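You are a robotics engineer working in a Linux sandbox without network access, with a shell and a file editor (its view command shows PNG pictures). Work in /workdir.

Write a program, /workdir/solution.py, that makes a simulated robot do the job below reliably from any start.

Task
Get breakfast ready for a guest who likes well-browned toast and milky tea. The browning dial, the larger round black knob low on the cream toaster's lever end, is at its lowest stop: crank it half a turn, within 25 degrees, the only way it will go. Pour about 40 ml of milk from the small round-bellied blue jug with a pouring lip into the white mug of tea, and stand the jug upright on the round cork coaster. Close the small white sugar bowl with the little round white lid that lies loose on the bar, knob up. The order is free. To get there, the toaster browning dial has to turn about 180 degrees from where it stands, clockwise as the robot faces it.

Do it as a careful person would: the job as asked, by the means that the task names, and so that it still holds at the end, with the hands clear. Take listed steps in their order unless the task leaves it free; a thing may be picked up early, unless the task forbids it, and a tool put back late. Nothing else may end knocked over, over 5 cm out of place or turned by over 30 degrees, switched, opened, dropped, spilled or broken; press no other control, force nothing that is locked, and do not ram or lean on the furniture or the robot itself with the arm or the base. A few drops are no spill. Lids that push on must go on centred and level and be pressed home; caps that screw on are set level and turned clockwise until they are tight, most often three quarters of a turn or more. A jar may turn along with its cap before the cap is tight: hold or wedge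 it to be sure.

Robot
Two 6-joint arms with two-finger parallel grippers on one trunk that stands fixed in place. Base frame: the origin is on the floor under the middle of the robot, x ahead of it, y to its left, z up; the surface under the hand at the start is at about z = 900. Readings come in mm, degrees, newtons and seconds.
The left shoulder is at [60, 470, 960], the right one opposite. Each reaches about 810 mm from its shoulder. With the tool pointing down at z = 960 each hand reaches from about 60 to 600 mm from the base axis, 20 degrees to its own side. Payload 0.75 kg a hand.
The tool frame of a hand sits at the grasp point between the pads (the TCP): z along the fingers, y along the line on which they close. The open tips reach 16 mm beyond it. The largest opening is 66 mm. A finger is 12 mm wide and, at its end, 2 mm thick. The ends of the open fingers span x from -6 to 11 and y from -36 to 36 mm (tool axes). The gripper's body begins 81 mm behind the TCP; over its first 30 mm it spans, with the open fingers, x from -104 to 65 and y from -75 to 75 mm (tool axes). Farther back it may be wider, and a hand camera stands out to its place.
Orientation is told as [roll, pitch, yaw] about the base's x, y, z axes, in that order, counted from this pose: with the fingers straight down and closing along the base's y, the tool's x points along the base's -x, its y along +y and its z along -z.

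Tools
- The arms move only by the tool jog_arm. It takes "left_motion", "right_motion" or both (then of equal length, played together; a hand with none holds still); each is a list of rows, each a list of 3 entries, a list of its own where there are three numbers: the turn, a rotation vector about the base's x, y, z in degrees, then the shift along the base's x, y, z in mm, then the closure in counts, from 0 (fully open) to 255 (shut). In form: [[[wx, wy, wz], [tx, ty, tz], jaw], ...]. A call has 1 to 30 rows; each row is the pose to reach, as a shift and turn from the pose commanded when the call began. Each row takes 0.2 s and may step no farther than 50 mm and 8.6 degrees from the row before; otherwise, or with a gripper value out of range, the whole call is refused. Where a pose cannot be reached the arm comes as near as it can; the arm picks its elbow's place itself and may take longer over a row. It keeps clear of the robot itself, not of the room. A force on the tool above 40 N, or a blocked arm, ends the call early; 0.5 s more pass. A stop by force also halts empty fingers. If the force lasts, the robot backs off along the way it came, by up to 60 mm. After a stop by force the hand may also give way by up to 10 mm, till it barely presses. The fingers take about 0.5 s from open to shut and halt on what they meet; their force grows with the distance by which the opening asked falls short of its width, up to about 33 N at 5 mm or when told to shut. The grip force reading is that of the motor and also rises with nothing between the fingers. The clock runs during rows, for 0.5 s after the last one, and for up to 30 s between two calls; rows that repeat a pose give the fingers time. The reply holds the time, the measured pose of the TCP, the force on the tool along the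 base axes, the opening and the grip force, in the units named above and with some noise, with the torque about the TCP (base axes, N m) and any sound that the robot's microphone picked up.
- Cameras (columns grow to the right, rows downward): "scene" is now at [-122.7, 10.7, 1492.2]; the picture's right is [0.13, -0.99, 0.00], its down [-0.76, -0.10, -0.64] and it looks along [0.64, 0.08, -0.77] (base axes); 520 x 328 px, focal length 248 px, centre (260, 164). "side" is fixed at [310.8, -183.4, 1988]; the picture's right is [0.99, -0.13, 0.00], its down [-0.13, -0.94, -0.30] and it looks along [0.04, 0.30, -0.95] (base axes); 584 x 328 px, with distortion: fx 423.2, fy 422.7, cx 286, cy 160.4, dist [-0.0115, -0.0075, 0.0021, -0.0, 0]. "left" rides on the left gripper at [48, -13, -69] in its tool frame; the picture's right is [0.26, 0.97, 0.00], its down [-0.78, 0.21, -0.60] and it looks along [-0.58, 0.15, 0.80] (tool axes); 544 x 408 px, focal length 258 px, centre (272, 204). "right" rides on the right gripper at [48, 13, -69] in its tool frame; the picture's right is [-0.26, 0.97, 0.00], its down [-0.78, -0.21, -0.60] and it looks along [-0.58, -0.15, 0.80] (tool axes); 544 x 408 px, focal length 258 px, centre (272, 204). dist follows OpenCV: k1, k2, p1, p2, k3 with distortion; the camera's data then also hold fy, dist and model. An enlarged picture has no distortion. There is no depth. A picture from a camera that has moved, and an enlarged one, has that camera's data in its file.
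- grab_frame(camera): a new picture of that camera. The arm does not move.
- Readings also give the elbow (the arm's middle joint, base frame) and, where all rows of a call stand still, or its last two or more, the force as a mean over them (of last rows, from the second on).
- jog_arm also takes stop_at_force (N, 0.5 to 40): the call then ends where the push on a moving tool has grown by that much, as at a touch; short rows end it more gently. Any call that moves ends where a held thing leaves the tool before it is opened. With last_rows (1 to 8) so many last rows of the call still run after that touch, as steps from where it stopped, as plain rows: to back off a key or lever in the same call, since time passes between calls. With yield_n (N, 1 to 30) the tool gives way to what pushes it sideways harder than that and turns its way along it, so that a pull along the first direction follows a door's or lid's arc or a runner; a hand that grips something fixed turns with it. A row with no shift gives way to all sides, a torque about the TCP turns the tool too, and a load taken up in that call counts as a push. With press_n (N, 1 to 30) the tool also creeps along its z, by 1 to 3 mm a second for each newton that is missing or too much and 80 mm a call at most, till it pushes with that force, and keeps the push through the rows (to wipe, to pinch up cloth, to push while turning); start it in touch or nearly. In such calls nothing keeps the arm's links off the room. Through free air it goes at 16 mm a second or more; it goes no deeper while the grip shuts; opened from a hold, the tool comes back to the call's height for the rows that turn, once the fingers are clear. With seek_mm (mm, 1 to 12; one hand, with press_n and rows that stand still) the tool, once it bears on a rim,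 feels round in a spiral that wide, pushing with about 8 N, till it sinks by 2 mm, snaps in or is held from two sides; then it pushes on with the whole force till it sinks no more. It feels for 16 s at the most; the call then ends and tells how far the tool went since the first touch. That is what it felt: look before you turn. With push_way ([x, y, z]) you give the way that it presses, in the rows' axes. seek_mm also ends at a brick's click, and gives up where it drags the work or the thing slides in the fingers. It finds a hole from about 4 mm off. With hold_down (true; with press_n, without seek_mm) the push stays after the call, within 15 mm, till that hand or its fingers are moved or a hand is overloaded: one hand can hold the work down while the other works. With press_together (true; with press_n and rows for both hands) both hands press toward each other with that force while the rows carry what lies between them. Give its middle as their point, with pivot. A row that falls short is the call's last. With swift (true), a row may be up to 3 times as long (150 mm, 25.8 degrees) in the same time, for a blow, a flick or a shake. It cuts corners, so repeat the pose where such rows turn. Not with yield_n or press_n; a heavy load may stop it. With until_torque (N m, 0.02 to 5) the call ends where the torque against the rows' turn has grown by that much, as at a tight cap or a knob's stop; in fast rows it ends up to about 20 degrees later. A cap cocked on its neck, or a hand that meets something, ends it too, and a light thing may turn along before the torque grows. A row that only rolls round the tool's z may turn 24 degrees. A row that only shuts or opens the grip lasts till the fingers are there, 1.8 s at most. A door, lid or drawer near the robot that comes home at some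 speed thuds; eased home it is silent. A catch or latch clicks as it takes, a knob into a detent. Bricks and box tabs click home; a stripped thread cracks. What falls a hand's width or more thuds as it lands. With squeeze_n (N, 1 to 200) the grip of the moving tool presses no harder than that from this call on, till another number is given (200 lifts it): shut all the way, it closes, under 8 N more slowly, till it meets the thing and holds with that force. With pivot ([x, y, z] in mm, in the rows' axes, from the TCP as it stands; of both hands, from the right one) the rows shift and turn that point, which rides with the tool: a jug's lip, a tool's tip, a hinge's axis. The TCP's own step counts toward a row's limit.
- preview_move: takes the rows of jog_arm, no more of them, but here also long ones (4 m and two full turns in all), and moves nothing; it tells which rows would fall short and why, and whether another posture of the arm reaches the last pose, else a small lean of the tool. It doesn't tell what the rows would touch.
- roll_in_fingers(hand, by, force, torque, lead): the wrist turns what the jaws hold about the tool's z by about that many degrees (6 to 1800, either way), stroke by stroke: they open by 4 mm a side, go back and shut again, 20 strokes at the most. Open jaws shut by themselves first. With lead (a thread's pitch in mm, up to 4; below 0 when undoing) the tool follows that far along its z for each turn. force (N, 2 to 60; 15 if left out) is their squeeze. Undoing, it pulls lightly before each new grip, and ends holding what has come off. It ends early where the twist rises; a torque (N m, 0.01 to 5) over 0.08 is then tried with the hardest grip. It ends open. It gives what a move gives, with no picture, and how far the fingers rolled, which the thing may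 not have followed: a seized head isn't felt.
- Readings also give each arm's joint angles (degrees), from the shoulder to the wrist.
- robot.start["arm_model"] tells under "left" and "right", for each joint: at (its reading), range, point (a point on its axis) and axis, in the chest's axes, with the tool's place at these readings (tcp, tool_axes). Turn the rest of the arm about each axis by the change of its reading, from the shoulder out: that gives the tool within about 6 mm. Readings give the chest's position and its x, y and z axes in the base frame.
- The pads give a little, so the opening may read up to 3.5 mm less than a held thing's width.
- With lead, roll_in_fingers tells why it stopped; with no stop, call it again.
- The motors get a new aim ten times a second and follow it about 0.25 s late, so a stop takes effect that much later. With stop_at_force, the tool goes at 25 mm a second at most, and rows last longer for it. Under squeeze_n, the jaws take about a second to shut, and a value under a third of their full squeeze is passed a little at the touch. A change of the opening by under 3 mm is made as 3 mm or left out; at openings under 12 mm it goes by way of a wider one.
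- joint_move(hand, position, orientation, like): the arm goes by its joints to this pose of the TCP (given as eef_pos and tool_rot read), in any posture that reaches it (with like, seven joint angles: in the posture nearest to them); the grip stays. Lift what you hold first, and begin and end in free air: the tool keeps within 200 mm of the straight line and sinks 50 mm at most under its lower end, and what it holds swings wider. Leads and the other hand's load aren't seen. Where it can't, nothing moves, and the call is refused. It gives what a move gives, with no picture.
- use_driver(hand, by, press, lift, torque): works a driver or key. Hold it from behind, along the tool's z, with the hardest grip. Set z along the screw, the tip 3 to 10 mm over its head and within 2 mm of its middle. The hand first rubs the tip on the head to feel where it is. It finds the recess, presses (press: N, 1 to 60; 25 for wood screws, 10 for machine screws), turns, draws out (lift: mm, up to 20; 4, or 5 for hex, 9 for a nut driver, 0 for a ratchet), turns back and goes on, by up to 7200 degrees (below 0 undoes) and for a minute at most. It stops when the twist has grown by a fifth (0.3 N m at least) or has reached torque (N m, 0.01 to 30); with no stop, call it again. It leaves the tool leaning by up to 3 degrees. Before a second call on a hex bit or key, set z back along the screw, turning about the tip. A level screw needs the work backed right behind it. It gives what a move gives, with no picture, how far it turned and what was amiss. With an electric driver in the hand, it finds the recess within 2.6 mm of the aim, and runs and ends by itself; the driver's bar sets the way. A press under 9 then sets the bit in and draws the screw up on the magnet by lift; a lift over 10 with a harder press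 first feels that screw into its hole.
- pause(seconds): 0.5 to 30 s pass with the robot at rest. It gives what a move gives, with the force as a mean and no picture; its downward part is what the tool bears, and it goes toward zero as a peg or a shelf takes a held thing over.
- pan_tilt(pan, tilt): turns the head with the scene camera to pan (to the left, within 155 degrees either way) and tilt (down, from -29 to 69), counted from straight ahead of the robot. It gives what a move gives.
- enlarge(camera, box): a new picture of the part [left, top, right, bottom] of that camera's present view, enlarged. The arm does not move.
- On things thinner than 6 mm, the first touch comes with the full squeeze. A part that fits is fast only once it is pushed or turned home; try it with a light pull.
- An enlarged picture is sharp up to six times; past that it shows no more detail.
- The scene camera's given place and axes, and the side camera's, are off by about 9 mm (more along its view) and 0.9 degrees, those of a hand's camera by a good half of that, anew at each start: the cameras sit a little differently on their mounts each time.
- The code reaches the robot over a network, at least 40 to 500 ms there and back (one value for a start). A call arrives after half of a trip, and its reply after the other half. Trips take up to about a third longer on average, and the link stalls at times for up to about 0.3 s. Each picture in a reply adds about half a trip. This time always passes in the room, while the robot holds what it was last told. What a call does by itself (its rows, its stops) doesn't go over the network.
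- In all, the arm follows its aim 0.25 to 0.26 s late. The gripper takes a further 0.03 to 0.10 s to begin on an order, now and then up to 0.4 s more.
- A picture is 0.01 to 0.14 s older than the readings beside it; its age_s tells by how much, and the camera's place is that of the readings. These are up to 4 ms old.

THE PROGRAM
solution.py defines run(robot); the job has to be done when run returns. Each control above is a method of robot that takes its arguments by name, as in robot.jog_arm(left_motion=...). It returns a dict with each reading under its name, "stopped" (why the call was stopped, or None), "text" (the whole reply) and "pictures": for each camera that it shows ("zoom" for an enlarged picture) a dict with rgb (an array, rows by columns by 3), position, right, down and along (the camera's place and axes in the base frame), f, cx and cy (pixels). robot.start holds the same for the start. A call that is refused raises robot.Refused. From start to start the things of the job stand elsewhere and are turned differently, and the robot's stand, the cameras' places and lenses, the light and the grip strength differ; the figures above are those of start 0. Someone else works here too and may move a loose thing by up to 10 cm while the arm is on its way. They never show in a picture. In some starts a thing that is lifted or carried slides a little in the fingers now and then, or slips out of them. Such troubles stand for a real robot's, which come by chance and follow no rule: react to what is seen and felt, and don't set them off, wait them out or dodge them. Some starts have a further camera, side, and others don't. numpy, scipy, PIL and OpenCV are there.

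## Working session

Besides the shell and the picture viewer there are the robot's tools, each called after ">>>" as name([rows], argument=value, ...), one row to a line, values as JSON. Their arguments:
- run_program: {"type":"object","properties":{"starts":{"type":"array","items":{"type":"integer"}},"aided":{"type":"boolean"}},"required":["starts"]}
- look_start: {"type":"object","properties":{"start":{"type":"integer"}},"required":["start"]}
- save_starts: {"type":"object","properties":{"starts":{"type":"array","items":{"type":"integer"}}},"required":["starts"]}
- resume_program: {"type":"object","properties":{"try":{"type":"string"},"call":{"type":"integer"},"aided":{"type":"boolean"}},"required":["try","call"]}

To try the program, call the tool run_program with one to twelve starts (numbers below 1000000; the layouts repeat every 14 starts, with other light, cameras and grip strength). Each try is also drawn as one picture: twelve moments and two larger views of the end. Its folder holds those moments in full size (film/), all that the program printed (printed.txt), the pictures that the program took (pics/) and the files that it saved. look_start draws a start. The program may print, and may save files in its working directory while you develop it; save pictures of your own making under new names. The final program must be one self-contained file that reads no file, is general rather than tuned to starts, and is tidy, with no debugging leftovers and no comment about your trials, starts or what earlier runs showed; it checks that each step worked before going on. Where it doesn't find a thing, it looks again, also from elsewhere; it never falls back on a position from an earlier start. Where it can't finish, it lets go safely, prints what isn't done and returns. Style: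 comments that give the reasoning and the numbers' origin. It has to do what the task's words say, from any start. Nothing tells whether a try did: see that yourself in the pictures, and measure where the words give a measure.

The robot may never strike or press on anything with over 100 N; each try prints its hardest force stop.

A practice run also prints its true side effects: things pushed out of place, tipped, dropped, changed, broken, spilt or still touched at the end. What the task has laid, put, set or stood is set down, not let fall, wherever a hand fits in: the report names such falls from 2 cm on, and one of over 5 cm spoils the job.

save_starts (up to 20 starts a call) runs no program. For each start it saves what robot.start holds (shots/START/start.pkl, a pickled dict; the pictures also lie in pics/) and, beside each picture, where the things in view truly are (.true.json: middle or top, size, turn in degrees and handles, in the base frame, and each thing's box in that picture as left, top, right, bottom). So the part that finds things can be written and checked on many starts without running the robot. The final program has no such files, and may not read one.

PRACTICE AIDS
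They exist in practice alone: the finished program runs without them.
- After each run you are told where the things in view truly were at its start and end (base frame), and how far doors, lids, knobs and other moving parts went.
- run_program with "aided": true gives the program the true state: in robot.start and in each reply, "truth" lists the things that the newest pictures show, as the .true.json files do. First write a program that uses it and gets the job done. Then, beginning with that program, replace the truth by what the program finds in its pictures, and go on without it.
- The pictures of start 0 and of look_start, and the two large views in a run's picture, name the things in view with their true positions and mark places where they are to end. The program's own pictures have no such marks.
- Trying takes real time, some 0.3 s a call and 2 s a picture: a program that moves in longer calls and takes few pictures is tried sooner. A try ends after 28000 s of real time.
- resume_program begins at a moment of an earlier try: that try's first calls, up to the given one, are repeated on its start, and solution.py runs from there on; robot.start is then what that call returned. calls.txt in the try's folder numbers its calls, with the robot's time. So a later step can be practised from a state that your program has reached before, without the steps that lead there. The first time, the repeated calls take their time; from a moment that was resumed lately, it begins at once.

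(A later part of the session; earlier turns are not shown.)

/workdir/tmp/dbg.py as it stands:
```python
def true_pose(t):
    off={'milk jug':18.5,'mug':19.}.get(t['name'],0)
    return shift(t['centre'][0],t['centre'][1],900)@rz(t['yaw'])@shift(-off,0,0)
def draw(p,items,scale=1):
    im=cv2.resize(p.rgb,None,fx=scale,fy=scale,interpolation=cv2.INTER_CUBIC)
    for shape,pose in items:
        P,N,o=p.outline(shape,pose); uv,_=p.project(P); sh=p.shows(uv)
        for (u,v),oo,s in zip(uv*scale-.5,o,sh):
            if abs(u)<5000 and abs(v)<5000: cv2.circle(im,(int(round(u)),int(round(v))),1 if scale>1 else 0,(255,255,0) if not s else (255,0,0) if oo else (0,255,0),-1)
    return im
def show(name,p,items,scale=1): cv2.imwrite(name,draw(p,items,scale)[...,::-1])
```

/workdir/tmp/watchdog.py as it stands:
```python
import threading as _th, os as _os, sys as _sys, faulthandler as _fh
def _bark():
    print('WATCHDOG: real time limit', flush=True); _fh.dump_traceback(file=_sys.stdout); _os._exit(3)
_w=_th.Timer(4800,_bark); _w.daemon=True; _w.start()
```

View /workdir/tmp/check216.png

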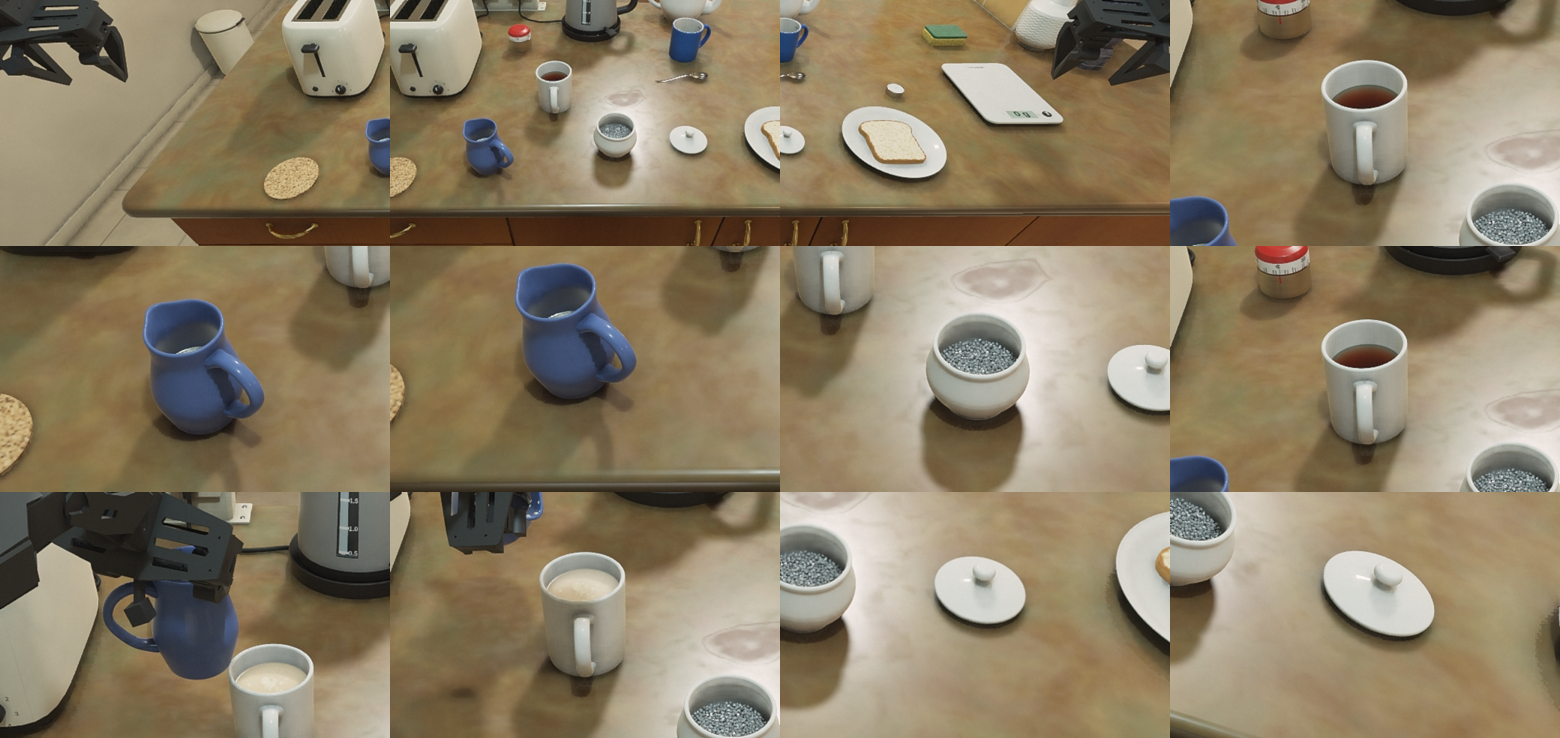

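>>> run_program(starts=[222,223,224,225,226,227,228,229,230,231,232,233])

```text
start 222: the program ran to its end; ended at 756 s after 453 calls; force stops 1, the hardest at 40 N; side effects: none; picture: runs/026_start222/film.png
truly, at the start (base frame, mm): sugar bowl lid middle [499.0, -306.0, 918.0], turned 171.0 degrees; sugar bowl middle [356.0, -158.0, 932.0], turned 49.0 degrees; toaster browning dial middle [532.0, 250.0, 938.0], turned to 0.0 degrees (shut 0.0, open 250.0); milk jug middle [479.0, 183.0, 950.0], turned -83.0 degrees; mug middle [555.0, -19.0, 947.0], turned 169.0 degrees; coaster middle [309.0, 135.0, 903.0], turned -46.0 degrees; slice of bread middle [389.0, -530.0, 913.0]; side plate middle [390.0, -530.0, 910.0], turned -90.0 degrees; tealight middle [560.0, -610.0, 908.0], turned -90.0 degrees; teaspoon middle [615.0, -340.0, 907.0], turned -82.0 degrees; toaster cancel button middle [535.0, 310.0, 938.0], slid to -0.0 (shut 0.0, open 2.0); toaster lever middle [641.0, 280.0, 1026.0], slid to -0.0 (shut 0.0, open 76.0)
truly, at the end (base frame, mm): sugar bowl lid middle [357.0, -157.0, 976.0], turned -157.0 degrees; sugar bowl middle [356.0, -158.0, 932.0], turned 50.0 degrees; toaster browning dial middle [532.0, 249.0, 938.0], turned to 177.4 degrees (shut 0.0, open 250.0); milk jug middle [292.0, 125.0, 956.0], turned -151.0 degrees; mug middle [556.0, -19.0, 947.0], turned 169.0 degrees; coaster middle [310.0, 137.0, 903.0], turned -47.0 degrees; slice of bread middle [389.0, -530.0, 913.0]; side plate middle [390.0, -530.0, 910.0], turned -90.0 degrees; tealight middle [560.0, -610.0, 908.0], turned -90.0 degrees; toaster cancel button middle [535.0, 309.0, 938.0], slid to -0.0 (shut 0.0, open 2.0)
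truly, parts that move: toaster browning dial turns from 0 (shut) to 250 (open) degrees: 0 at the start, 0 to 177.4 on the way, 177.4 at the end; toaster cancel button slides from 0 (shut) to 2 (open) mm: -0 at the start, -0 to -0 on the way, -0 at the end; toaster lever slides from 0 (shut) to 76 (open) mm: -0 at the start, -0 to -0 on the way, -0 at the end; top bar drawer slides from 0 (shut) to 390 (open) mm: 0 at the start, 0 to 0 on the way, 0 at the end; dial turns from 0 (shut) to 355 (open) degrees: 0 at the start, 0 to 0 on the way, 0 at the end; kettle switch turns from 0 (shut) to 14 (open) degrees: 0 at the start, 0 to 0 on the way, 0 at the end; middle bar drawer slides from 0 (shut) to 390 (open) mm: 0 at the start, 0 to 0 on the way, 0 at the end; kettle lid turns from 0 (shut) to 82 (open) degrees: -0 at the start, -0 to -0 on the way, -0 at the end
Trouble with the dial: the jug is not in the fingers as it was.
Done: dial turned 180 degrees, 38 ml poured, jug and lid in place.

start 223: the program ran to its end; ended at 368 s after 259 calls; force stops 0; side effects: none; picture: runs/026_start223/film.png
truly, at the start (base frame, mm): sugar bowl lid middle [512.0, -333.0, 918.0], turned -68.0 degrees; sugar bowl middle [313.0, -274.0, 932.0], turned -117.0 degrees; toaster browning dial middle [532.0, 250.0, 938.0], turned to 0.0 degrees (shut 0.0, open 250.0); milk jug middle [300.0, 45.0, 950.0], turned 81.0 degrees; mug middle [434.0, -116.0, 947.0], turned -121.0 degrees; coaster middle [339.0, 271.0, 903.0], turned 88.0 degrees; slice of bread middle [389.0, -530.0, 913.0]; side plate middle [390.0, -530.0, 910.0], turned -90.0 degrees; tealight middle [560.0, -610.0, 908.0], turned -90.0 degrees; toaster lever middle [641.0, 280.0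, 1026.0], slid to -0.0 (shut 0.0, open 76.0); teaspoon middle [615.0, -340.0, 907.0], turned -82.0 degrees
truly, at the end (base frame, mm): sugar bowl lid middle [313.0, -273.0, 976.0], turned -47.0 degrees; sugar bowl middle [313.0, -274.0, 932.0], turned -116.0 degrees; toaster browning dial middle [531.0, 250.0, 938.0], turned to 175.7 degrees (shut 0.0, open 250.0); milk jug middle [361.0, 272.0, 956.0], turned 1.0 degrees; mug middle [434.0, -116.0, 947.0], turned -121.0 degrees; coaster middle [339.0, 270.0, 903.0], turned 88.0 degrees; slice of bread middle [389.0, -530.0, 913.0]; side plate middle [390.0, -530.0, 910.0], turned -90.0 degrees; tealight middle [560.0, -610.0, 908.0], turned -90.0 degrees
truly, parts that move: toaster browning dial turns from 0 (shut) to 250 (open) degrees: 0 at the start, 0 to 175.7 on the way, 175.7 at the end; toaster lever slides from 0 (shut) to 76 (open) mm: -0 at the start, -0 to -0 on the way, -0 at the end; toaster cancel button slides from 0 (shut) to 2 (open) mm: -0 at the start, -0 to -0 on the way, -0 at the end; top bar drawer slides from 0 (shut) to 390 (open) mm: 0 at the start, 0 to 0 on the way, 0 at the end; dial turns from 0 (shut) to 355 (open) degrees: 0 at the start, 0 to 0 on the way, 0 at the end; middle bar drawer slides from 0 (shut) to 390 (open) mm: 0 at the start, 0 to 0 on the way, 0 at the end; kettle switch turns from 0 (shut) to 14 (open) degrees: 0 at the start, 0 to 0 on the way, 0 at the end; kettle lid turns from 0 (shut) to 82 (open) degrees: -0 at the start, -0 to -0 on the way, -0 at the end
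Done: dial turned 180 degrees, 38 ml poured, jug and lid in place.

start 224: the program ran to its end; ended at 466 s after 290 calls; force stops 0; side effects: none; picture: runs/026_start224/film.png
truly, at the start (base frame, mm): sugar bowl lid middle [525.0, -84.0, 918.0], turned -172.0 degrees; sugar bowl middle [348.0, -21.0, 932.0], turned 54.0 degrees; toaster browning dial middle [582.0, 350.0, 938.0], turned to 0.0 degrees (shut 0.0, open 250.0); milk jug middle [361.0, 245.0, 950.0], turned 147.0 degrees; mug middle [495.0, 50.0, 947.0], turned 116.0 degrees; coaster middle [386.0, 408.0, 903.0], turned -71.0 degrees; slice of bread middle [439.0, -430.0, 913.0]; side plate middle [440.0, -430.0, 910.0], turned -90.0 degrees; tealight middle [610.0, -510.0, 908.0], turned -90.0 degrees; toaster cancel button middle [585.0, 410.0, 938.0], slid to -0.0 (shut 0.0, open 2.0); toaster lever middle [691.0, 380.0, 1026.0], slid to -0.0 (shut 0.0, open 76.0)
truly, at the end (base frame, mm): sugar bowl lid middle [348.0, -22.0, 976.0], turned -157.0 degrees; sugar bowl middle [347.0, -21.0, 932.0], turned 53.0 degrees; toaster browning dial middle [581.0, 351.0, 938.0], turned to 177.9 degrees (shut 0.0, open 250.0); milk jug middle [390.0, 428.0, 956.0], turned 88.0 degrees; mug middle [495.0, 50.0, 947.0], turned 117.0 degrees; coaster middle [386.0, 407.0, 903.0], turned -71.0 degrees; slice of bread middle [439.0, -430.0, 913.0]; side plate middle [440.0, -430.0, 910.0], turned -90.0 degrees; tealight middle [610.0, -510.0, 908.0], turned -90.0 degrees
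truly, parts that move: toaster browning dial turns from 0 (shut) to 250 (open) degrees: 0 at the start, 0 to 177.9 on the way, 177.9 at the end; toaster cancel button slides from 0 (shut) to 2 (open) mm: -0 at the start, -0 to -0 on the way, -0 at the end; toaster lever slides from 0 (shut) to 76 (open) mm: -0 at the start, -0 to -0 on the way, -0 at the end; top bar drawer slides from 0 (shut) to 390 (open) mm: 0 at the start, 0 to 0 on the way, 0 at the end; dial turns from 0 (shut) to 355 (open) degrees: 0 at the start, 0 to 0 on the way, 0 at the end; middle bar drawer slides from 0 (shut) to 390 (open) mm: 0 at the start, 0 to 0 on the way, 0 at the end; kettle switch turns from 0 (shut) to 14 (open) degrees: 0 at the start, 0 to 0 on the way, 0 at the end
Done: dial turned 181 degrees, 39 ml poured, jug and lid in place.

start 225: the program ran to its end; ended at 505 s after 464 calls; force stops 0; side effects: none; picture: runs/026_start225/film.png
truly, at the start (base frame, mm): sugar bowl lid middle [563.0, -334.0, 918.0], turned 166.0 degrees; sugar bowl middle [457.0, -187.0, 932.0], turned -51.0 degrees; toaster browning dial middle [632.0, 250.0, 938.0], turned to 0.0 degrees (shut 0.0, open 250.0); milk jug middle [460.0, 144.0, 950.0], turned -121.0 degrees; mug middle [604.0, -106.0, 947.0], turned -10.0 degrees; coaster middle [464.0, 358.0, 903.0], turned -145.0 degrees; slice of bread middle [489.0, -530.0, 913.0]; side plate middle [490.0, -530.0, 910.0], turned -90.0 degrees
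truly, at the end (base frame, mm): sugar bowl lid middle [458.0, -187.0, 976.0], turned -171.0 degrees; sugar bowl middle [457.0, -187.0, 932.0], turned -51.0 degrees; toaster browning dial middle [629.0, 254.0, 938.0], turned to 177.8 degrees (shut 0.0, open 250.0); milk jug middle [489.0, 359.0, 956.0], turned -1.0 degrees; mug middle [604.0, -106.0, 947.0], turned -10.0 degrees; coaster middle [464.0, 358.0, 903.0], turned -145.0 degrees; slice of bread middle [489.0, -530.0, 913.0]; side plate middle [490.0, -530.0, 910.0], turned -90.0 degrees
truly, parts that move: toaster browning dial turns from 0 (shut) to 250 (open) degrees: 0 at the start, 0 to 177.9 on the way, 177.8 at the end; toaster cancel button slides from 0 (shut) to 2 (open) mm: -0 at the start, -0 to -0 on the way, -0 at the end; toaster lever slides from 0 (shut) to 76 (open) mm: -0 at the start, -0 to -0 on the way, -0 at the end; top bar drawer slides from 0 (shut) to 390 (open) mm: 0 at the start, 0 to 0 on the way, 0 at the end; dial turns from 0 (shut) to 355 (open) degrees: 0 at the start, 0 to 0 on the way, 0 at the end; middle bar drawer slides from 0 (shut) to 390 (open) mm: 0 at the start, 0 to 0 on the way, 0 at the end; kettle switch turns from 0 (shut) to 14 (open) degrees: 0 at the start, 0 to 0 on the way, 0 at the end; kettle lid turns from 0 (shut) to 82 (open) degrees: -0 at the start, -0 to -0 on the way, -0 at the end
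Trouble with the milk: the jug is not in the fingers as it was.
Trouble with the milk: the tea's level is not to be seen.
Done: dial turned 181 degrees, 34 ml poured, jug and lid in place.

start 226: the program ran to its end; ended at 319 s after 246 calls; force stops 0; side effects: none; picture: runs/026_start226/film.png
truly, at the start (base frame, mm): sugar bowl lid middle [529.0, -284.0, 918.0], turned 165.0 degrees; sugar bowl middle [339.0, -270.0, 932.0], turned -90.0 degrees; toaster browning dial middle [532.0, 150.0, 938.0], turned to 0.0 degrees (shut 0.0, open 250.0); milk jug middle [361.0, -109.0, 950.0], turned -55.0 degrees; mug middle [579.0, -174.0, 947.0], turned 170.0 degrees; coaster middle [322.0, 200.0, 903.0], turned 148.0 degrees
truly, at the end (base frame, mm): sugar bowl lid middle [339.0, -269.0, 976.0], turned 171.0 degrees; sugar bowl middle [339.0, -270.0, 932.0], turned -90.0 degrees; toaster browning dial middle [532.0, 149.0, 938.0], turned to 177.9 degrees (shut 0.0, open 250.0); milk jug middle [322.0, 182.0, 956.0], turned -86.0 degrees; mug middle [579.0, -174.0, 947.0], turned 170.0 degrees; coaster middle [322.0, 200.0, 903.0], turned 148.0 degrees; slice of bread middle [389.0, -630.0, 913.0]; side plate middle [390.0, -630.0, 910.0], turned -90.0 degrees
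truly, parts that move: toaster browning dial turns from 0 (shut) to 250 (open) degrees: 0 at the start, 0 to 177.9 on the way, 177.9 at the end; toaster lever slides from 0 (shut) to 76 (open) mm: -0 at the start, -0 to -0 on the way, -0 at the end; top bar drawer slides from 0 (shut) to 390 (open) mm: 0 at the start, 0 to 0 on the way, 0 at the end; dial turns from 0 (shut) to 355 (open) degrees: 0 at the start, 0 to 0 on the way, 0 at the end; toaster cancel button slides from 0 (shut) to 2 (open) mm: -0 at the start, -0 to -0 on the way, -0 at the end; middle bar drawer slides from 0 (shut) to 390 (open) mm: 0 at the start, 0 to 0 on the way, 0 at the end; kettle switch turns from 0 (shut) to 14 (open) degrees: 0 at the start, 0 to 0 on the way, 0 at the end; kettle lid turns from 0 (shut) to 82 (open) degrees: -0 at the start, -0 to -0 on the way, -0 at the end
Trouble with the lid: the lid is not where it was.
Done: dial turned 181 degrees, 38 ml poured, jug and lid in place.

start 227: the program ran to its end; ended at 487 s after 294 calls; force stops 0; side effects: none; picture: runs/026_start227/film.png
truly, at the start (base frame, mm): sugar bowl lid middle [630.0, -250.0, 918.0], turned 73.0 degrees; sugar bowl middle [332.0, -162.0, 932.0], turned -64.0 degrees; toaster browning dial middle [582.0, 200.0, 938.0], turned to 0.0 degrees (shut 0.0, open 250.0); milk jug middle [503.0, 55.0, 950.0], turned 36.0 degrees; mug middle [482.0, -101.0, 947.0], turned 30.0 degrees; coaster middle [350.0, 302.0, 903.0], turned 152.0 degrees; slice of bread middle [439.0, -580.0, 913.0]; side plate middle [440.0, -580.0, 910.0], turned -90.0 degrees; tealight middle [610.0, -660.0, 908.0], turned -90.0 degrees
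truly, at the end (base frame, mm): sugar bowl lid middle [332.0, -161.0, 976.0], turned 102.0 degrees; sugar bowl middle [332.0, -162.0, 932.0], turned -64.0 degrees; toaster browning dial middle [582.0, 199.0, 938.0], turned to 178.6 degrees (shut 0.0, open 250.0); milk jug middle [371.0, 302.0, 956.0], turned -1.0 degrees; mug middle [482.0, -101.0, 947.0], turned 30.0 degrees; coaster middle [351.0, 302.0, 903.0], turned 152.0 degrees; slice of bread middle [439.0, -580.0, 913.0]; side plate middle [440.0, -580.0, 910.0], turned -90.0 degrees
truly, parts that move: toaster browning dial turns from 0 (shut) to 250 (open) degrees: 0 at the start, 0 to 178.6 on the way, 178.6 at the end; toaster cancel button slides from 0 (shut) to 2 (open) mm: -0 at the start, -0 to -0 on the way, -0 at the end; toaster lever slides from 0 (shut) to 76 (open) mm: -0 at the start, -0 to -0 on the way, -0 at the end; top bar drawer slides from 0 (shut) to 390 (open) mm: 0 at the start, 0 to 0 on the way, 0 at the end; dial turns from 0 (shut) to 355 (open) degrees: 0 at the start, 0 to 0 on the way, 0 at the end; middle bar drawer slides from 0 (shut) to 390 (open) mm: 0 at the start, 0 to 0 on the way, 0 at the end; kettle switch turns from 0 (shut) to 14 (open) degrees: 0 at the start, 0 to 0 on the way, 0 at the end; kettle lid turns from 0 (shut) to 82 (open) degrees: -0 at the start, -0 to -0 on the way, -0 at the end
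Done: dial turned 182 degrees, 37 ml poured, jug and lid in place.

start 228: the program ran to its end; ended at 399 s after 312 calls; force stops 0; side effects: none; picture: runs/026_start228/film.png
truly, at the start (base frame, mm): sugar bowl lid middle [511.0, -360.0, 918.0], turned 115.0 degrees; sugar bowl middle [313.0, -361.0, 932.0], turned 25.0 degrees; toaster browning dial middle [532.0, 150.0, 938.0], turned to 0.0 degrees (shut 0.0, open 250.0); milk jug middle [428.0, -67.0, 950.0], turned -145.0 degrees; mug middle [677.0, -158.0, 947.0], turned -13.0 degrees; coaster middle [430.0, 264.0, 903.0], turned -59.0 degrees; slice of bread middle [389.0, -630.0, 913.0]; side plate middle [390.0, -630.0, 910.0], turned -90.0 degrees; teaspoon middle [615.0, -440.0, 907.0], turned -82.0 degrees; tealight middle [560.0, -710.0, 908.0], turned -90.0 degrees
truly, at the end (base frame, mm): sugar bowl lid middle [315.0, -361.0, 976.0], turned 124.0 degrees; sugar bowl middle [314.0, -361.0, 932.0], turned 25.0 degrees; toaster browning dial middle [531.0, 151.0, 938.0], turned to 178.6 degrees (shut 0.0, open 250.0); milk jug middle [435.0, 279.0, 956.0], turned 75.0 degrees; mug middle [677.0, -158.0, 947.0], turned -13.0 degrees; coaster middle [430.0, 263.0, 903.0], turned -59.0 degrees; slice of bread middle [389.0, -630.0, 913.0]; side plate middle [390.0, -630.0, 910.0], turned -90.0 degrees
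truly, parts that move: toaster browning dial turns from 0 (shut) to 250 (open) degrees: 0 at the start, 0 to 178.6 on the way, 178.6 at the end; toaster cancel button slides from 0 (shut) to 2 (open) mm: -0 at the start, -0 to -0 on the way, -0 at the end; toaster lever slides from 0 (shut) to 76 (open) mm: -0 at the start, -0 to -0 on the way, -0 at the end; top bar drawer slides from 0 (shut) to 390 (open) mm: 0 at the start, 0 to 0 on the way, 0 at the end; dial turns from 0 (shut) to 355 (open) degrees: 0 at the start, 0 to 0 on the way, 0 at the end; middle bar drawer slides from 0 (shut) to 390 (open) mm: 0 at the start, 0 to 0 on the way, 0 at the end; kettle switch turns from 0 (shut) to 14 (open) degrees: 0 at the start, 0 to 0 on the way, 0 at the end; kettle lid turns from 0 (shut) to 82 (open) degrees: -0 at the start, -0 to -0 on the way, -0 at the end
Done: dial turned 181 degrees, 36 ml poured, jug and lid in place.

start 229: the program ran to its end; ended at 467 s after 272 calls; force stops 0; side effects: none; picture: runs/026_start229/film.png
truly, at the start (base frame, mm): sugar bowl lid middle [470.0, -245.0, 918.0], turned -132.0 degrees; sugar bowl middle [483.0, -42.0, 932.0], turned -87.0 degrees; toaster browning dial middle [532.0, 350.0, 938.0], turned to 0.0 degrees (shut 0.0, open 250.0); milk jug middle [414.0, 157.0, 950.0], turned -90.0 degrees; mug middle [554.0, 123.0, 947.0], turned 148.0 degrees; coaster middle [297.0, 430.0, 903.0], turned -116.0 degrees; slice of bread middle [389.0, -430.0, 913.0]; side plate middle [390.0, -430.0, 910.0], turned -90.0 degrees; tealight middle [560.0, -510.0, 908.0], turned -90.0 degrees; toaster cancel button middle [535.0, 410.0, 938.0], slid to -0.0 (shut 0.0, open 2.0); toaster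 lever middle [641.0, 380.0, 1026.0], slid to -0.0 (shut 0.0, open 76.0); kitchen scale middle [550.0, -750.0, 909.0], turned -90.0 degrees
truly, at the end (base frame, mm): sugar bowl lid middle [485.0, -39.0, 976.0], turned -113.0 degrees; sugar bowl middle [485.0, -40.0, 932.0], turned -87.0 degrees; toaster browning dial middle [531.0, 352.0, 938.0], turned to 181.2 degrees (shut 0.0, open 250.0); milk jug middle [300.0, 447.0, 956.0], turned 89.0 degrees; mug middle [554.0, 123.0, 947.0], turned 148.0 degrees; coaster middle [297.0, 430.0, 903.0], turned -116.0 degrees; slice of bread middle [389.0, -430.0, 913.0]; side plate middle [390.0, -430.0, 910.0], turned -90.0 degrees; tealight middle [560.0, -510.0, 908.0], turned -90.0 degrees; toaster lever middle [641.0, 381.0, 1026.0], slid to -0.0 (shut 0.0, open 76.0)
truly, parts that move: toaster browning dial turns from 0 (shut) to 250 (open) degrees: 0 at the start, 0 to 181.2 on the way, 181.2 at the end; toaster cancel button slides from 0 (shut) to 2 (open) mm: -0 at the start, -0 to -0 on the way, -0 at the end; toaster lever slides from 0 (shut) to 76 (open) mm: -0 at the start, -0 to -0 on the way, -0 at the end; kitchen scale tare button slides from 0 (shut) to 2 (open) mm: -0 at the start, -0 to -0 on the way, -0 at the end; top bar drawer slides from 0 (shut) to 390 (open) mm: 0 at the start, 0 to 0 on the way, 0 at the end; dial turns from 0 (shut) to 355 (open) degrees: 0 at the start, 0 to 0 on the way, 0 at the end; middle bar drawer slides from 0 (shut) to 390 (open) mm: 0 at the start, 0 to 0 on the way, 0 at the end; kettle switch turns from 0 (shut) to 14 (open) degrees: 0 at the start, 0 to 0 on the way, 0 at the end
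Done: dial turned 181 degrees, 38 ml poured, jug and lid in place.

start 230: the program ran to its end; ended at 331 s after 284 calls; force stops 0; side effects: none; picture: runs/026_start230/film.png
truly, at the start (base frame, mm): sugar bowl lid middle [450.0, -212.0, 918.0], turned 73.0 degrees; sugar bowl middle [436.0, -55.0, 932.0], turned 61.0 degrees; toaster browning dial middle [582.0, 350.0, 938.0], turned to 0.0 degrees (shut 0.0, open 250.0); milk jug middle [380.0, 186.0, 950.0], turned -125.0 degrees; mug middle [558.0, 75.0, 947.0], turned -178.0 degrees; coaster middle [356.0, 388.0, 903.0], turned -64.0 degrees; slice of bread middle [439.0, -430.0, 913.0]; side plate middle [440.0, -430.0, 910.0], turned -90.0 degrees; tealight middle [610.0, -510.0, 908.0], turned -90.0 degrees; toaster cancel button middle [585.0, 410.0, 938.0], slid to -0.0 (shut 0.0, open 2.0); toaster lever middle [691.0, 380.0, 1026.0], slid to -0.0 (shut 0.0, open 76.0)
truly, at the end (base frame, mm): sugar bowl lid middle [438.0, -53.0, 976.0], turned 98.0 degrees; sugar bowl middle [437.0, -53.0, 932.0], turned 61.0 degrees; toaster browning dial middle [581.0, 350.0, 938.0], turned to 179.7 degrees (shut 0.0, open 250.0); milk jug middle [360.0, 408.0, 956.0], turned 90.0 degrees; mug middle [558.0, 75.0, 947.0], turned -177.0 degrees; coaster middle [356.0, 387.0, 903.0], turned -64.0 degrees; slice of bread middle [439.0, -430.0, 913.0]; side plate middle [440.0, -430.0, 910.0], turned -90.0 degrees; tealight middle [610.0, -510.0, 908.0], turned -90.0 degrees
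truly, parts that move: toaster browning dial turns from 0 (shut) to 250 (open) degrees: 0 at the start, 0 to 179.7 on the way, 179.7 at the end; toaster cancel button slides from 0 (shut) to 2 (open) mm: -0 at the start, -0 to -0 on the way, -0 at the end; toaster lever slides from 0 (shut) to 76 (open) mm: -0 at the start, -0 to -0 on the way, -0 at the end; top bar drawer slides from 0 (shut) to 390 (open) mm: 0 at the start, 0 to 0 on the way, 0 at the end; dial turns from 0 (shut) to 355 (open) degrees: 0 at the start, 0 to 0 on the way, 0 at the end; middle bar drawer slides from 0 (shut) to 390 (open) mm: 0 at the start, 0 to 0 on the way, 0 at the end; kettle lid turns from 0 (shut) to 82 (open) degrees: -0 at the start, -0 to -0 on the way, -0 at the end; kettle switch turns from 0 (shut) to 14 (open) degrees: 0 at the start, 0 to 0 on the way, 0 at the end
Trouble with the lid: the lid is not where it was.
Done: dial turned 182 degrees, 40 ml poured, jug and lid in place.

start 231: the program ran to its end; ended at 277 s after 247 calls; force stops 0; side effects: none; picture: runs/026_start231/film.png
truly, at the start (base frame, mm): sugar bowl lid middle [446.0, -266.0, 918.0], turned -91.0 degrees; sugar bowl middle [373.0, -68.0, 932.0], turned 99.0 degrees; toaster browning dial middle [532.0, 350.0, 938.0], turned to 0.0 degrees (shut 0.0, open 250.0); milk jug middle [371.0, 85.0, 950.0], turned 40.0 degrees; mug middle [628.0, 154.0, 947.0], turned 50.0 degrees; coaster middle [438.0, 232.0, 903.0], turned 157.0 degrees; slice of bread middle [389.0, -430.0, 913.0]; side plate middle [390.0, -430.0, 910.0], turned -90.0 degrees; tealight middle [560.0, -510.0, 908.0], turned -90.0 degrees; toaster cancel button middle [535.0, 410.0, 938.0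], slid to -0.0 (shut 0.0, open 2.0); toaster lever middle [641.0, 380.0, 1026.0], slid to -0.0 (shut 0.0, open 76.0); kitchen scale tare button middle [464.0, -805.0, 919.0], slid to -0.0 (shut 0.0, open 2.0); kitchen scale middle [550.0, -750.0, 909.0], turned -90.0 degrees
truly, at the end (base frame, mm): sugar bowl lid middle [374.0, -68.0, 976.0], turned -59.0 degrees; sugar bowl middle [373.0, -68.0, 932.0], turned 99.0 degrees; toaster browning dial middle [531.0, 349.0, 938.0], turned to 176.1 degrees (shut 0.0, open 250.0); milk jug middle [451.0, 249.0, 956.0], turned 58.0 degrees; mug middle [628.0, 154.0, 947.0], turned 50.0 degrees; coaster middle [438.0, 232.0, 903.0], turned 157.0 degrees; slice of bread middle [389.0, -430.0, 913.0]; side plate middle [390.0, -430.0, 910.0], turned -90.0 degrees; tealight middle [560.0, -510.0, 908.0], turned -90.0 degrees; toaster lever middle [641.0, 380.0, 1026.0], slid to -0.0 (shut 0.0, open 76.0); kitchen scale tare button middle [464.0, -805.0, 919.0], slid to -0.0 (shut 0.0, open 2.0)
truly, parts that move: toaster browning dial turns from 0 (shut) to 250 (open) degrees: 0 at the start, 0 to 176.1 on the way, 176.1 at the end; toaster cancel button slides from 0 (shut) to 2 (open) mm: -0 at the start, -0 to -0 on the way, -0 at the end; toaster lever slides from 0 (shut) to 76 (open) mm: -0 at the start, -0 to -0 on the way, -0 at the end; kitchen scale tare button slides from 0 (shut) to 2 (open) mm: -0 at the start, -0 to -0 on the way, -0 at the end; top bar drawer slides from 0 (shut) to 390 (open) mm: 0 at the start, 0 to 0 on the way, 0 at the end; dial turns from 0 (shut) to 355 (open) degrees: 0 at the start, 0 to 0 on the way, 0 at the end; middle bar drawer slides from 0 (shut) to 390 (open) mm: 0 at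 the start, 0 to 0 on the way, 0 at the end; kettle switch turns from 0 (shut) to 14 (open) degrees: 0 at the start, 0 to 0 on the way, 0 at the end
Trouble with the lid: the lid is not where it was.
Done: dial turned 181 degrees, 40 ml poured, jug and lid in place.

start 232: the program ran to its end; ended at 518 s after 342 calls; force stops 1, the hardest at 40 N; side effects: none; picture: runs/026_start232/film.png
truly, at the start (base frame, mm): sugar bowl lid middle [397.0, -357.0, 918.0], turned 122.0 degrees; sugar bowl middle [455.0, -224.0, 932.0], turned -132.0 degrees; toaster browning dial middle [532.0, 250.0, 938.0], turned to 0.0 degrees (shut 0.0, open 250.0); milk jug middle [365.0, -60.0, 950.0], turned -107.0 degrees; mug middle [557.0, -43.0, 947.0], turned 161.0 degrees; coaster middle [344.0, 121.0, 903.0], turned 122.0 degrees; slice of bread middle [389.0, -530.0, 913.0]; side plate middle [390.0, -530.0, 910.0], turned -90.0 degrees; tealight middle [560.0, -610.0, 908.0], turned -90.0 degrees; toaster lever middle [641.0, 280.0, 1026.0], slid to -0.0 (shut 0.0, open 76.0); teaspoon middle [615.0, -340.0, 907.0], turned -82.0 degrees
truly, at the end (base frame, mm): sugar bowl lid middle [455.0, -223.0, 976.0], turned 132.0 degrees; sugar bowl middle [455.0, -224.0, 932.0], turned -132.0 degrees; toaster browning dial middle [531.0, 250.0, 938.0], turned to 178.0 degrees (shut 0.0, open 250.0); milk jug middle [358.0, 133.0, 956.0], turned 44.0 degrees; mug middle [557.0, -43.0, 947.0], turned 161.0 degrees; coaster middle [344.0, 121.0, 903.0], turned 122.0 degrees; slice of bread middle [389.0, -530.0, 913.0]; side plate middle [390.0, -530.0, 910.0], turned -90.0 degrees; tealight middle [560.0, -610.0, 908.0], turned -90.0 degrees
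truly, parts that move: toaster browning dial turns from 0 (shut) to 250 (open) degrees: 0 at the start, 0 to 178 on the way, 178 at the end; toaster lever slides from 0 (shut) to 76 (open) mm: -0 at the start, -0 to -0 on the way, -0 at the end; toaster cancel button slides from 0 (shut) to 2 (open) mm: -0 at the start, -0 to -0 on the way, -0 at the end; top bar drawer slides from 0 (shut) to 390 (open) mm: 0 at the start, 0 to 0 on the way, 0 at the end; dial turns from 0 (shut) to 355 (open) degrees: 0 at the start, 0 to 0 on the way, 0 at the end; middle bar drawer slides from 0 (shut) to 390 (open) mm: 0 at the start, 0 to 0 on the way, 0 at the end; kettle switch turns from 0 (shut) to 14 (open) degrees: 0 at the start, 0 to 0 on the way, 0 at the end; kettle lid turns from 0 (shut) to 82 (open) degrees: -0 at the start, -0 to -0 on the way, -0 at the end
Done: dial turned 181 degrees, 40 ml poured, jug and lid in place.

start 233: the program ran to its end; ended at 472 s after 369 calls; force stops 0; side effects: none; picture: runs/026_start233/film.png
truly, at the start (base frame, mm): sugar bowl lid middle [447.0, -310.0, 918.0], turned -16.0 degrees; sugar bowl middle [307.0, -113.0, 932.0], turned -94.0 degrees; toaster browning dial middle [532.0, 250.0, 938.0], turned to 0.0 degrees (shut 0.0, open 250.0); milk jug middle [503.0, 52.0, 950.0], turned -130.0 degrees; mug middle [548.0, -130.0, 947.0], turned 31.0 degrees; coaster middle [289.0, 221.0, 903.0], turned -32.0 degrees; slice of bread middle [389.0, -530.0, 913.0]; side plate middle [390.0, -530.0, 910.0], turned -90.0 degrees; tealight middle [560.0, -610.0, 908.0], turned -90.0 degrees; teaspoon middle [615.0, -340.0, 907.0], turned -82.0 degrees; toaster cancel button middle [535.0,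 310.0, 938.0], slid to -0.0 (shut 0.0, open 2.0); toaster lever middle [641.0, 280.0, 1026.0], slid to -0.0 (shut 0.0, open 76.0)
truly, at the end (base frame, mm): sugar bowl lid middle [308.0, -112.0, 976.0], turned 7.0 degrees; sugar bowl middle [307.0, -113.0, 932.0], turned -95.0 degrees; toaster browning dial middle [532.0, 249.0, 938.0], turned to 178.1 degrees (shut 0.0, open 250.0); milk jug middle [299.0, 236.0, 956.0], turned 60.0 degrees; mug middle [548.0, -130.0, 947.0], turned 31.0 degrees; coaster middle [289.0, 219.0, 903.0], turned -32.0 degrees; slice of bread middle [389.0, -530.0, 913.0]; side plate middle [390.0, -530.0, 910.0], turned -90.0 degrees; tealight middle [560.0, -610.0, 908.0], turned -90.0 degrees
truly, parts that move: toaster browning dial turns from 0 (shut) to 250 (open) degrees: 0 at the start, 0 to 178.1 on the way, 178.1 at the end; toaster cancel button slides from 0 (shut) to 2 (open) mm: -0 at the start, -0 to -0 on the way, -0 at the end; toaster lever slides from 0 (shut) to 76 (open) mm: -0 at the start, -0 to -0 on the way, -0 at the end; top bar drawer slides from 0 (shut) to 390 (open) mm: 0 at the start, 0 to 0 on the way, 0 at the end; dial turns from 0 (shut) to 355 (open) degrees: 0 at the start, 0 to 0 on the way, 0 at the end; middle bar drawer slides from 0 (shut) to 390 (open) mm: 0 at the start, 0 to 0 on the way, 0 at the end; kettle switch turns from 0 (shut) to 14 (open) degrees: 0 at the start, 0 to 0 on the way, 0 at the end; kettle lid turns from 0 (shut) to 82 (open) degrees: -0 at the start, -0 to -0 on the way, -0 at the end
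Trouble with the milk: the right arm was stopped: stopped in row 5 (right hand): the held thing left the tool; the commanded pose is now the measured one.
Trouble with the milk: the jug has slid toward the fingers' ends.
Done: dial turned 180 degrees, 46 ml poured, jug and lid in place.
```

```bash
cd /workdir && for s in 222 232 225 233; do echo "== $s"; head -3 runs/026_start$s/calls.txt | cut -c1-250; grep -n -i "stop\b\|stopped\|force on" runs/026_start$s/calls.txt | cut -c1-260 | head -12; done; ls tmp | tr '\n' ' '; cat build.sh
```

```text
== 222
1 0.2 s grab_frame
2 3.6 s joint_move
3 3.9 s grab_frame
== 232
1 0.2 s grab_frame
2 2.2 s joint_move
3 2.6 s grab_frame
== 225
1 0.1 s grab_frame
2 1.7 s joint_move
3 1.8 s grab_frame
== 233
1 0.1 s grab_frame
2 3.1 s joint_move
3 3.3 s grab_frame
a.png a.txt b.png b.txt cal1.py cal2.py cal3.py cal4.py cal5.py cal6.py calpics.pkl check216.png common.py dbg.py dev.py e1.py e2.py e3.py e4.py err.pkl f1.py g1.py g2.py g3.py g4.py h1.py h2.py h3.py h4.py h5.py h6.py h7.py h8.py k1.py k10.py k11.py k2.py k3.py k4.py k5.py k6.py k7.py k8.npy k8.py k9.py lags.pkl lagv.py lib.py lv0.png lv2.png m.jpg m.png m0.png m1.png m1.py m2.py m3.py m4.py m5.py m6.py models.py mont.py n1.py n2.py n3.py n4.py n5.py n6.py n7.py n8.py o_0.png o_0004.png o_0jug.png o_0mug.png o_1.png o_10.png o_1006.png o_1013.png o_1020.png o_1052.png o_1059.png o_1066.png o_1074.png o_1081.png o_13jug.png o_13mug.png o_2.png o_2jug.png o_2mug.png o_3.png o_3jug.png o_3mug.png o_4.png o_5.png o_5jug.png o_5mug.png o_6.png o_7.png o_8.png o_9.png o_f0.png o_f1.png o_f2.png o_f3.png o_g27.png o_g61.png p1.py p2.py p3.py p4.py p5.py p6.py prof.py q1.py q2.py q3.py q3.txt q4.py q5.py q6.py q6.txt q6a.txt q7.py q8.py q9.py shapes.json sub.py summ.py watchdog.py weak.pkl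 x1.py x2.py x20.py x21.py x22.py x30.py x31.py #!/bin/bash
# dev build: ./build.sh [tmp/xN.py]     final build: ./build.sh final
cd /workdir
if [ "$1" = final ]; then cat src/*.py > solution.py; else cat tmp/watchdog.py src/*.py tmp/dbg.py tmp/dev.py "$@" > solution.py; fi; python3 -m py_compile solution.py
```

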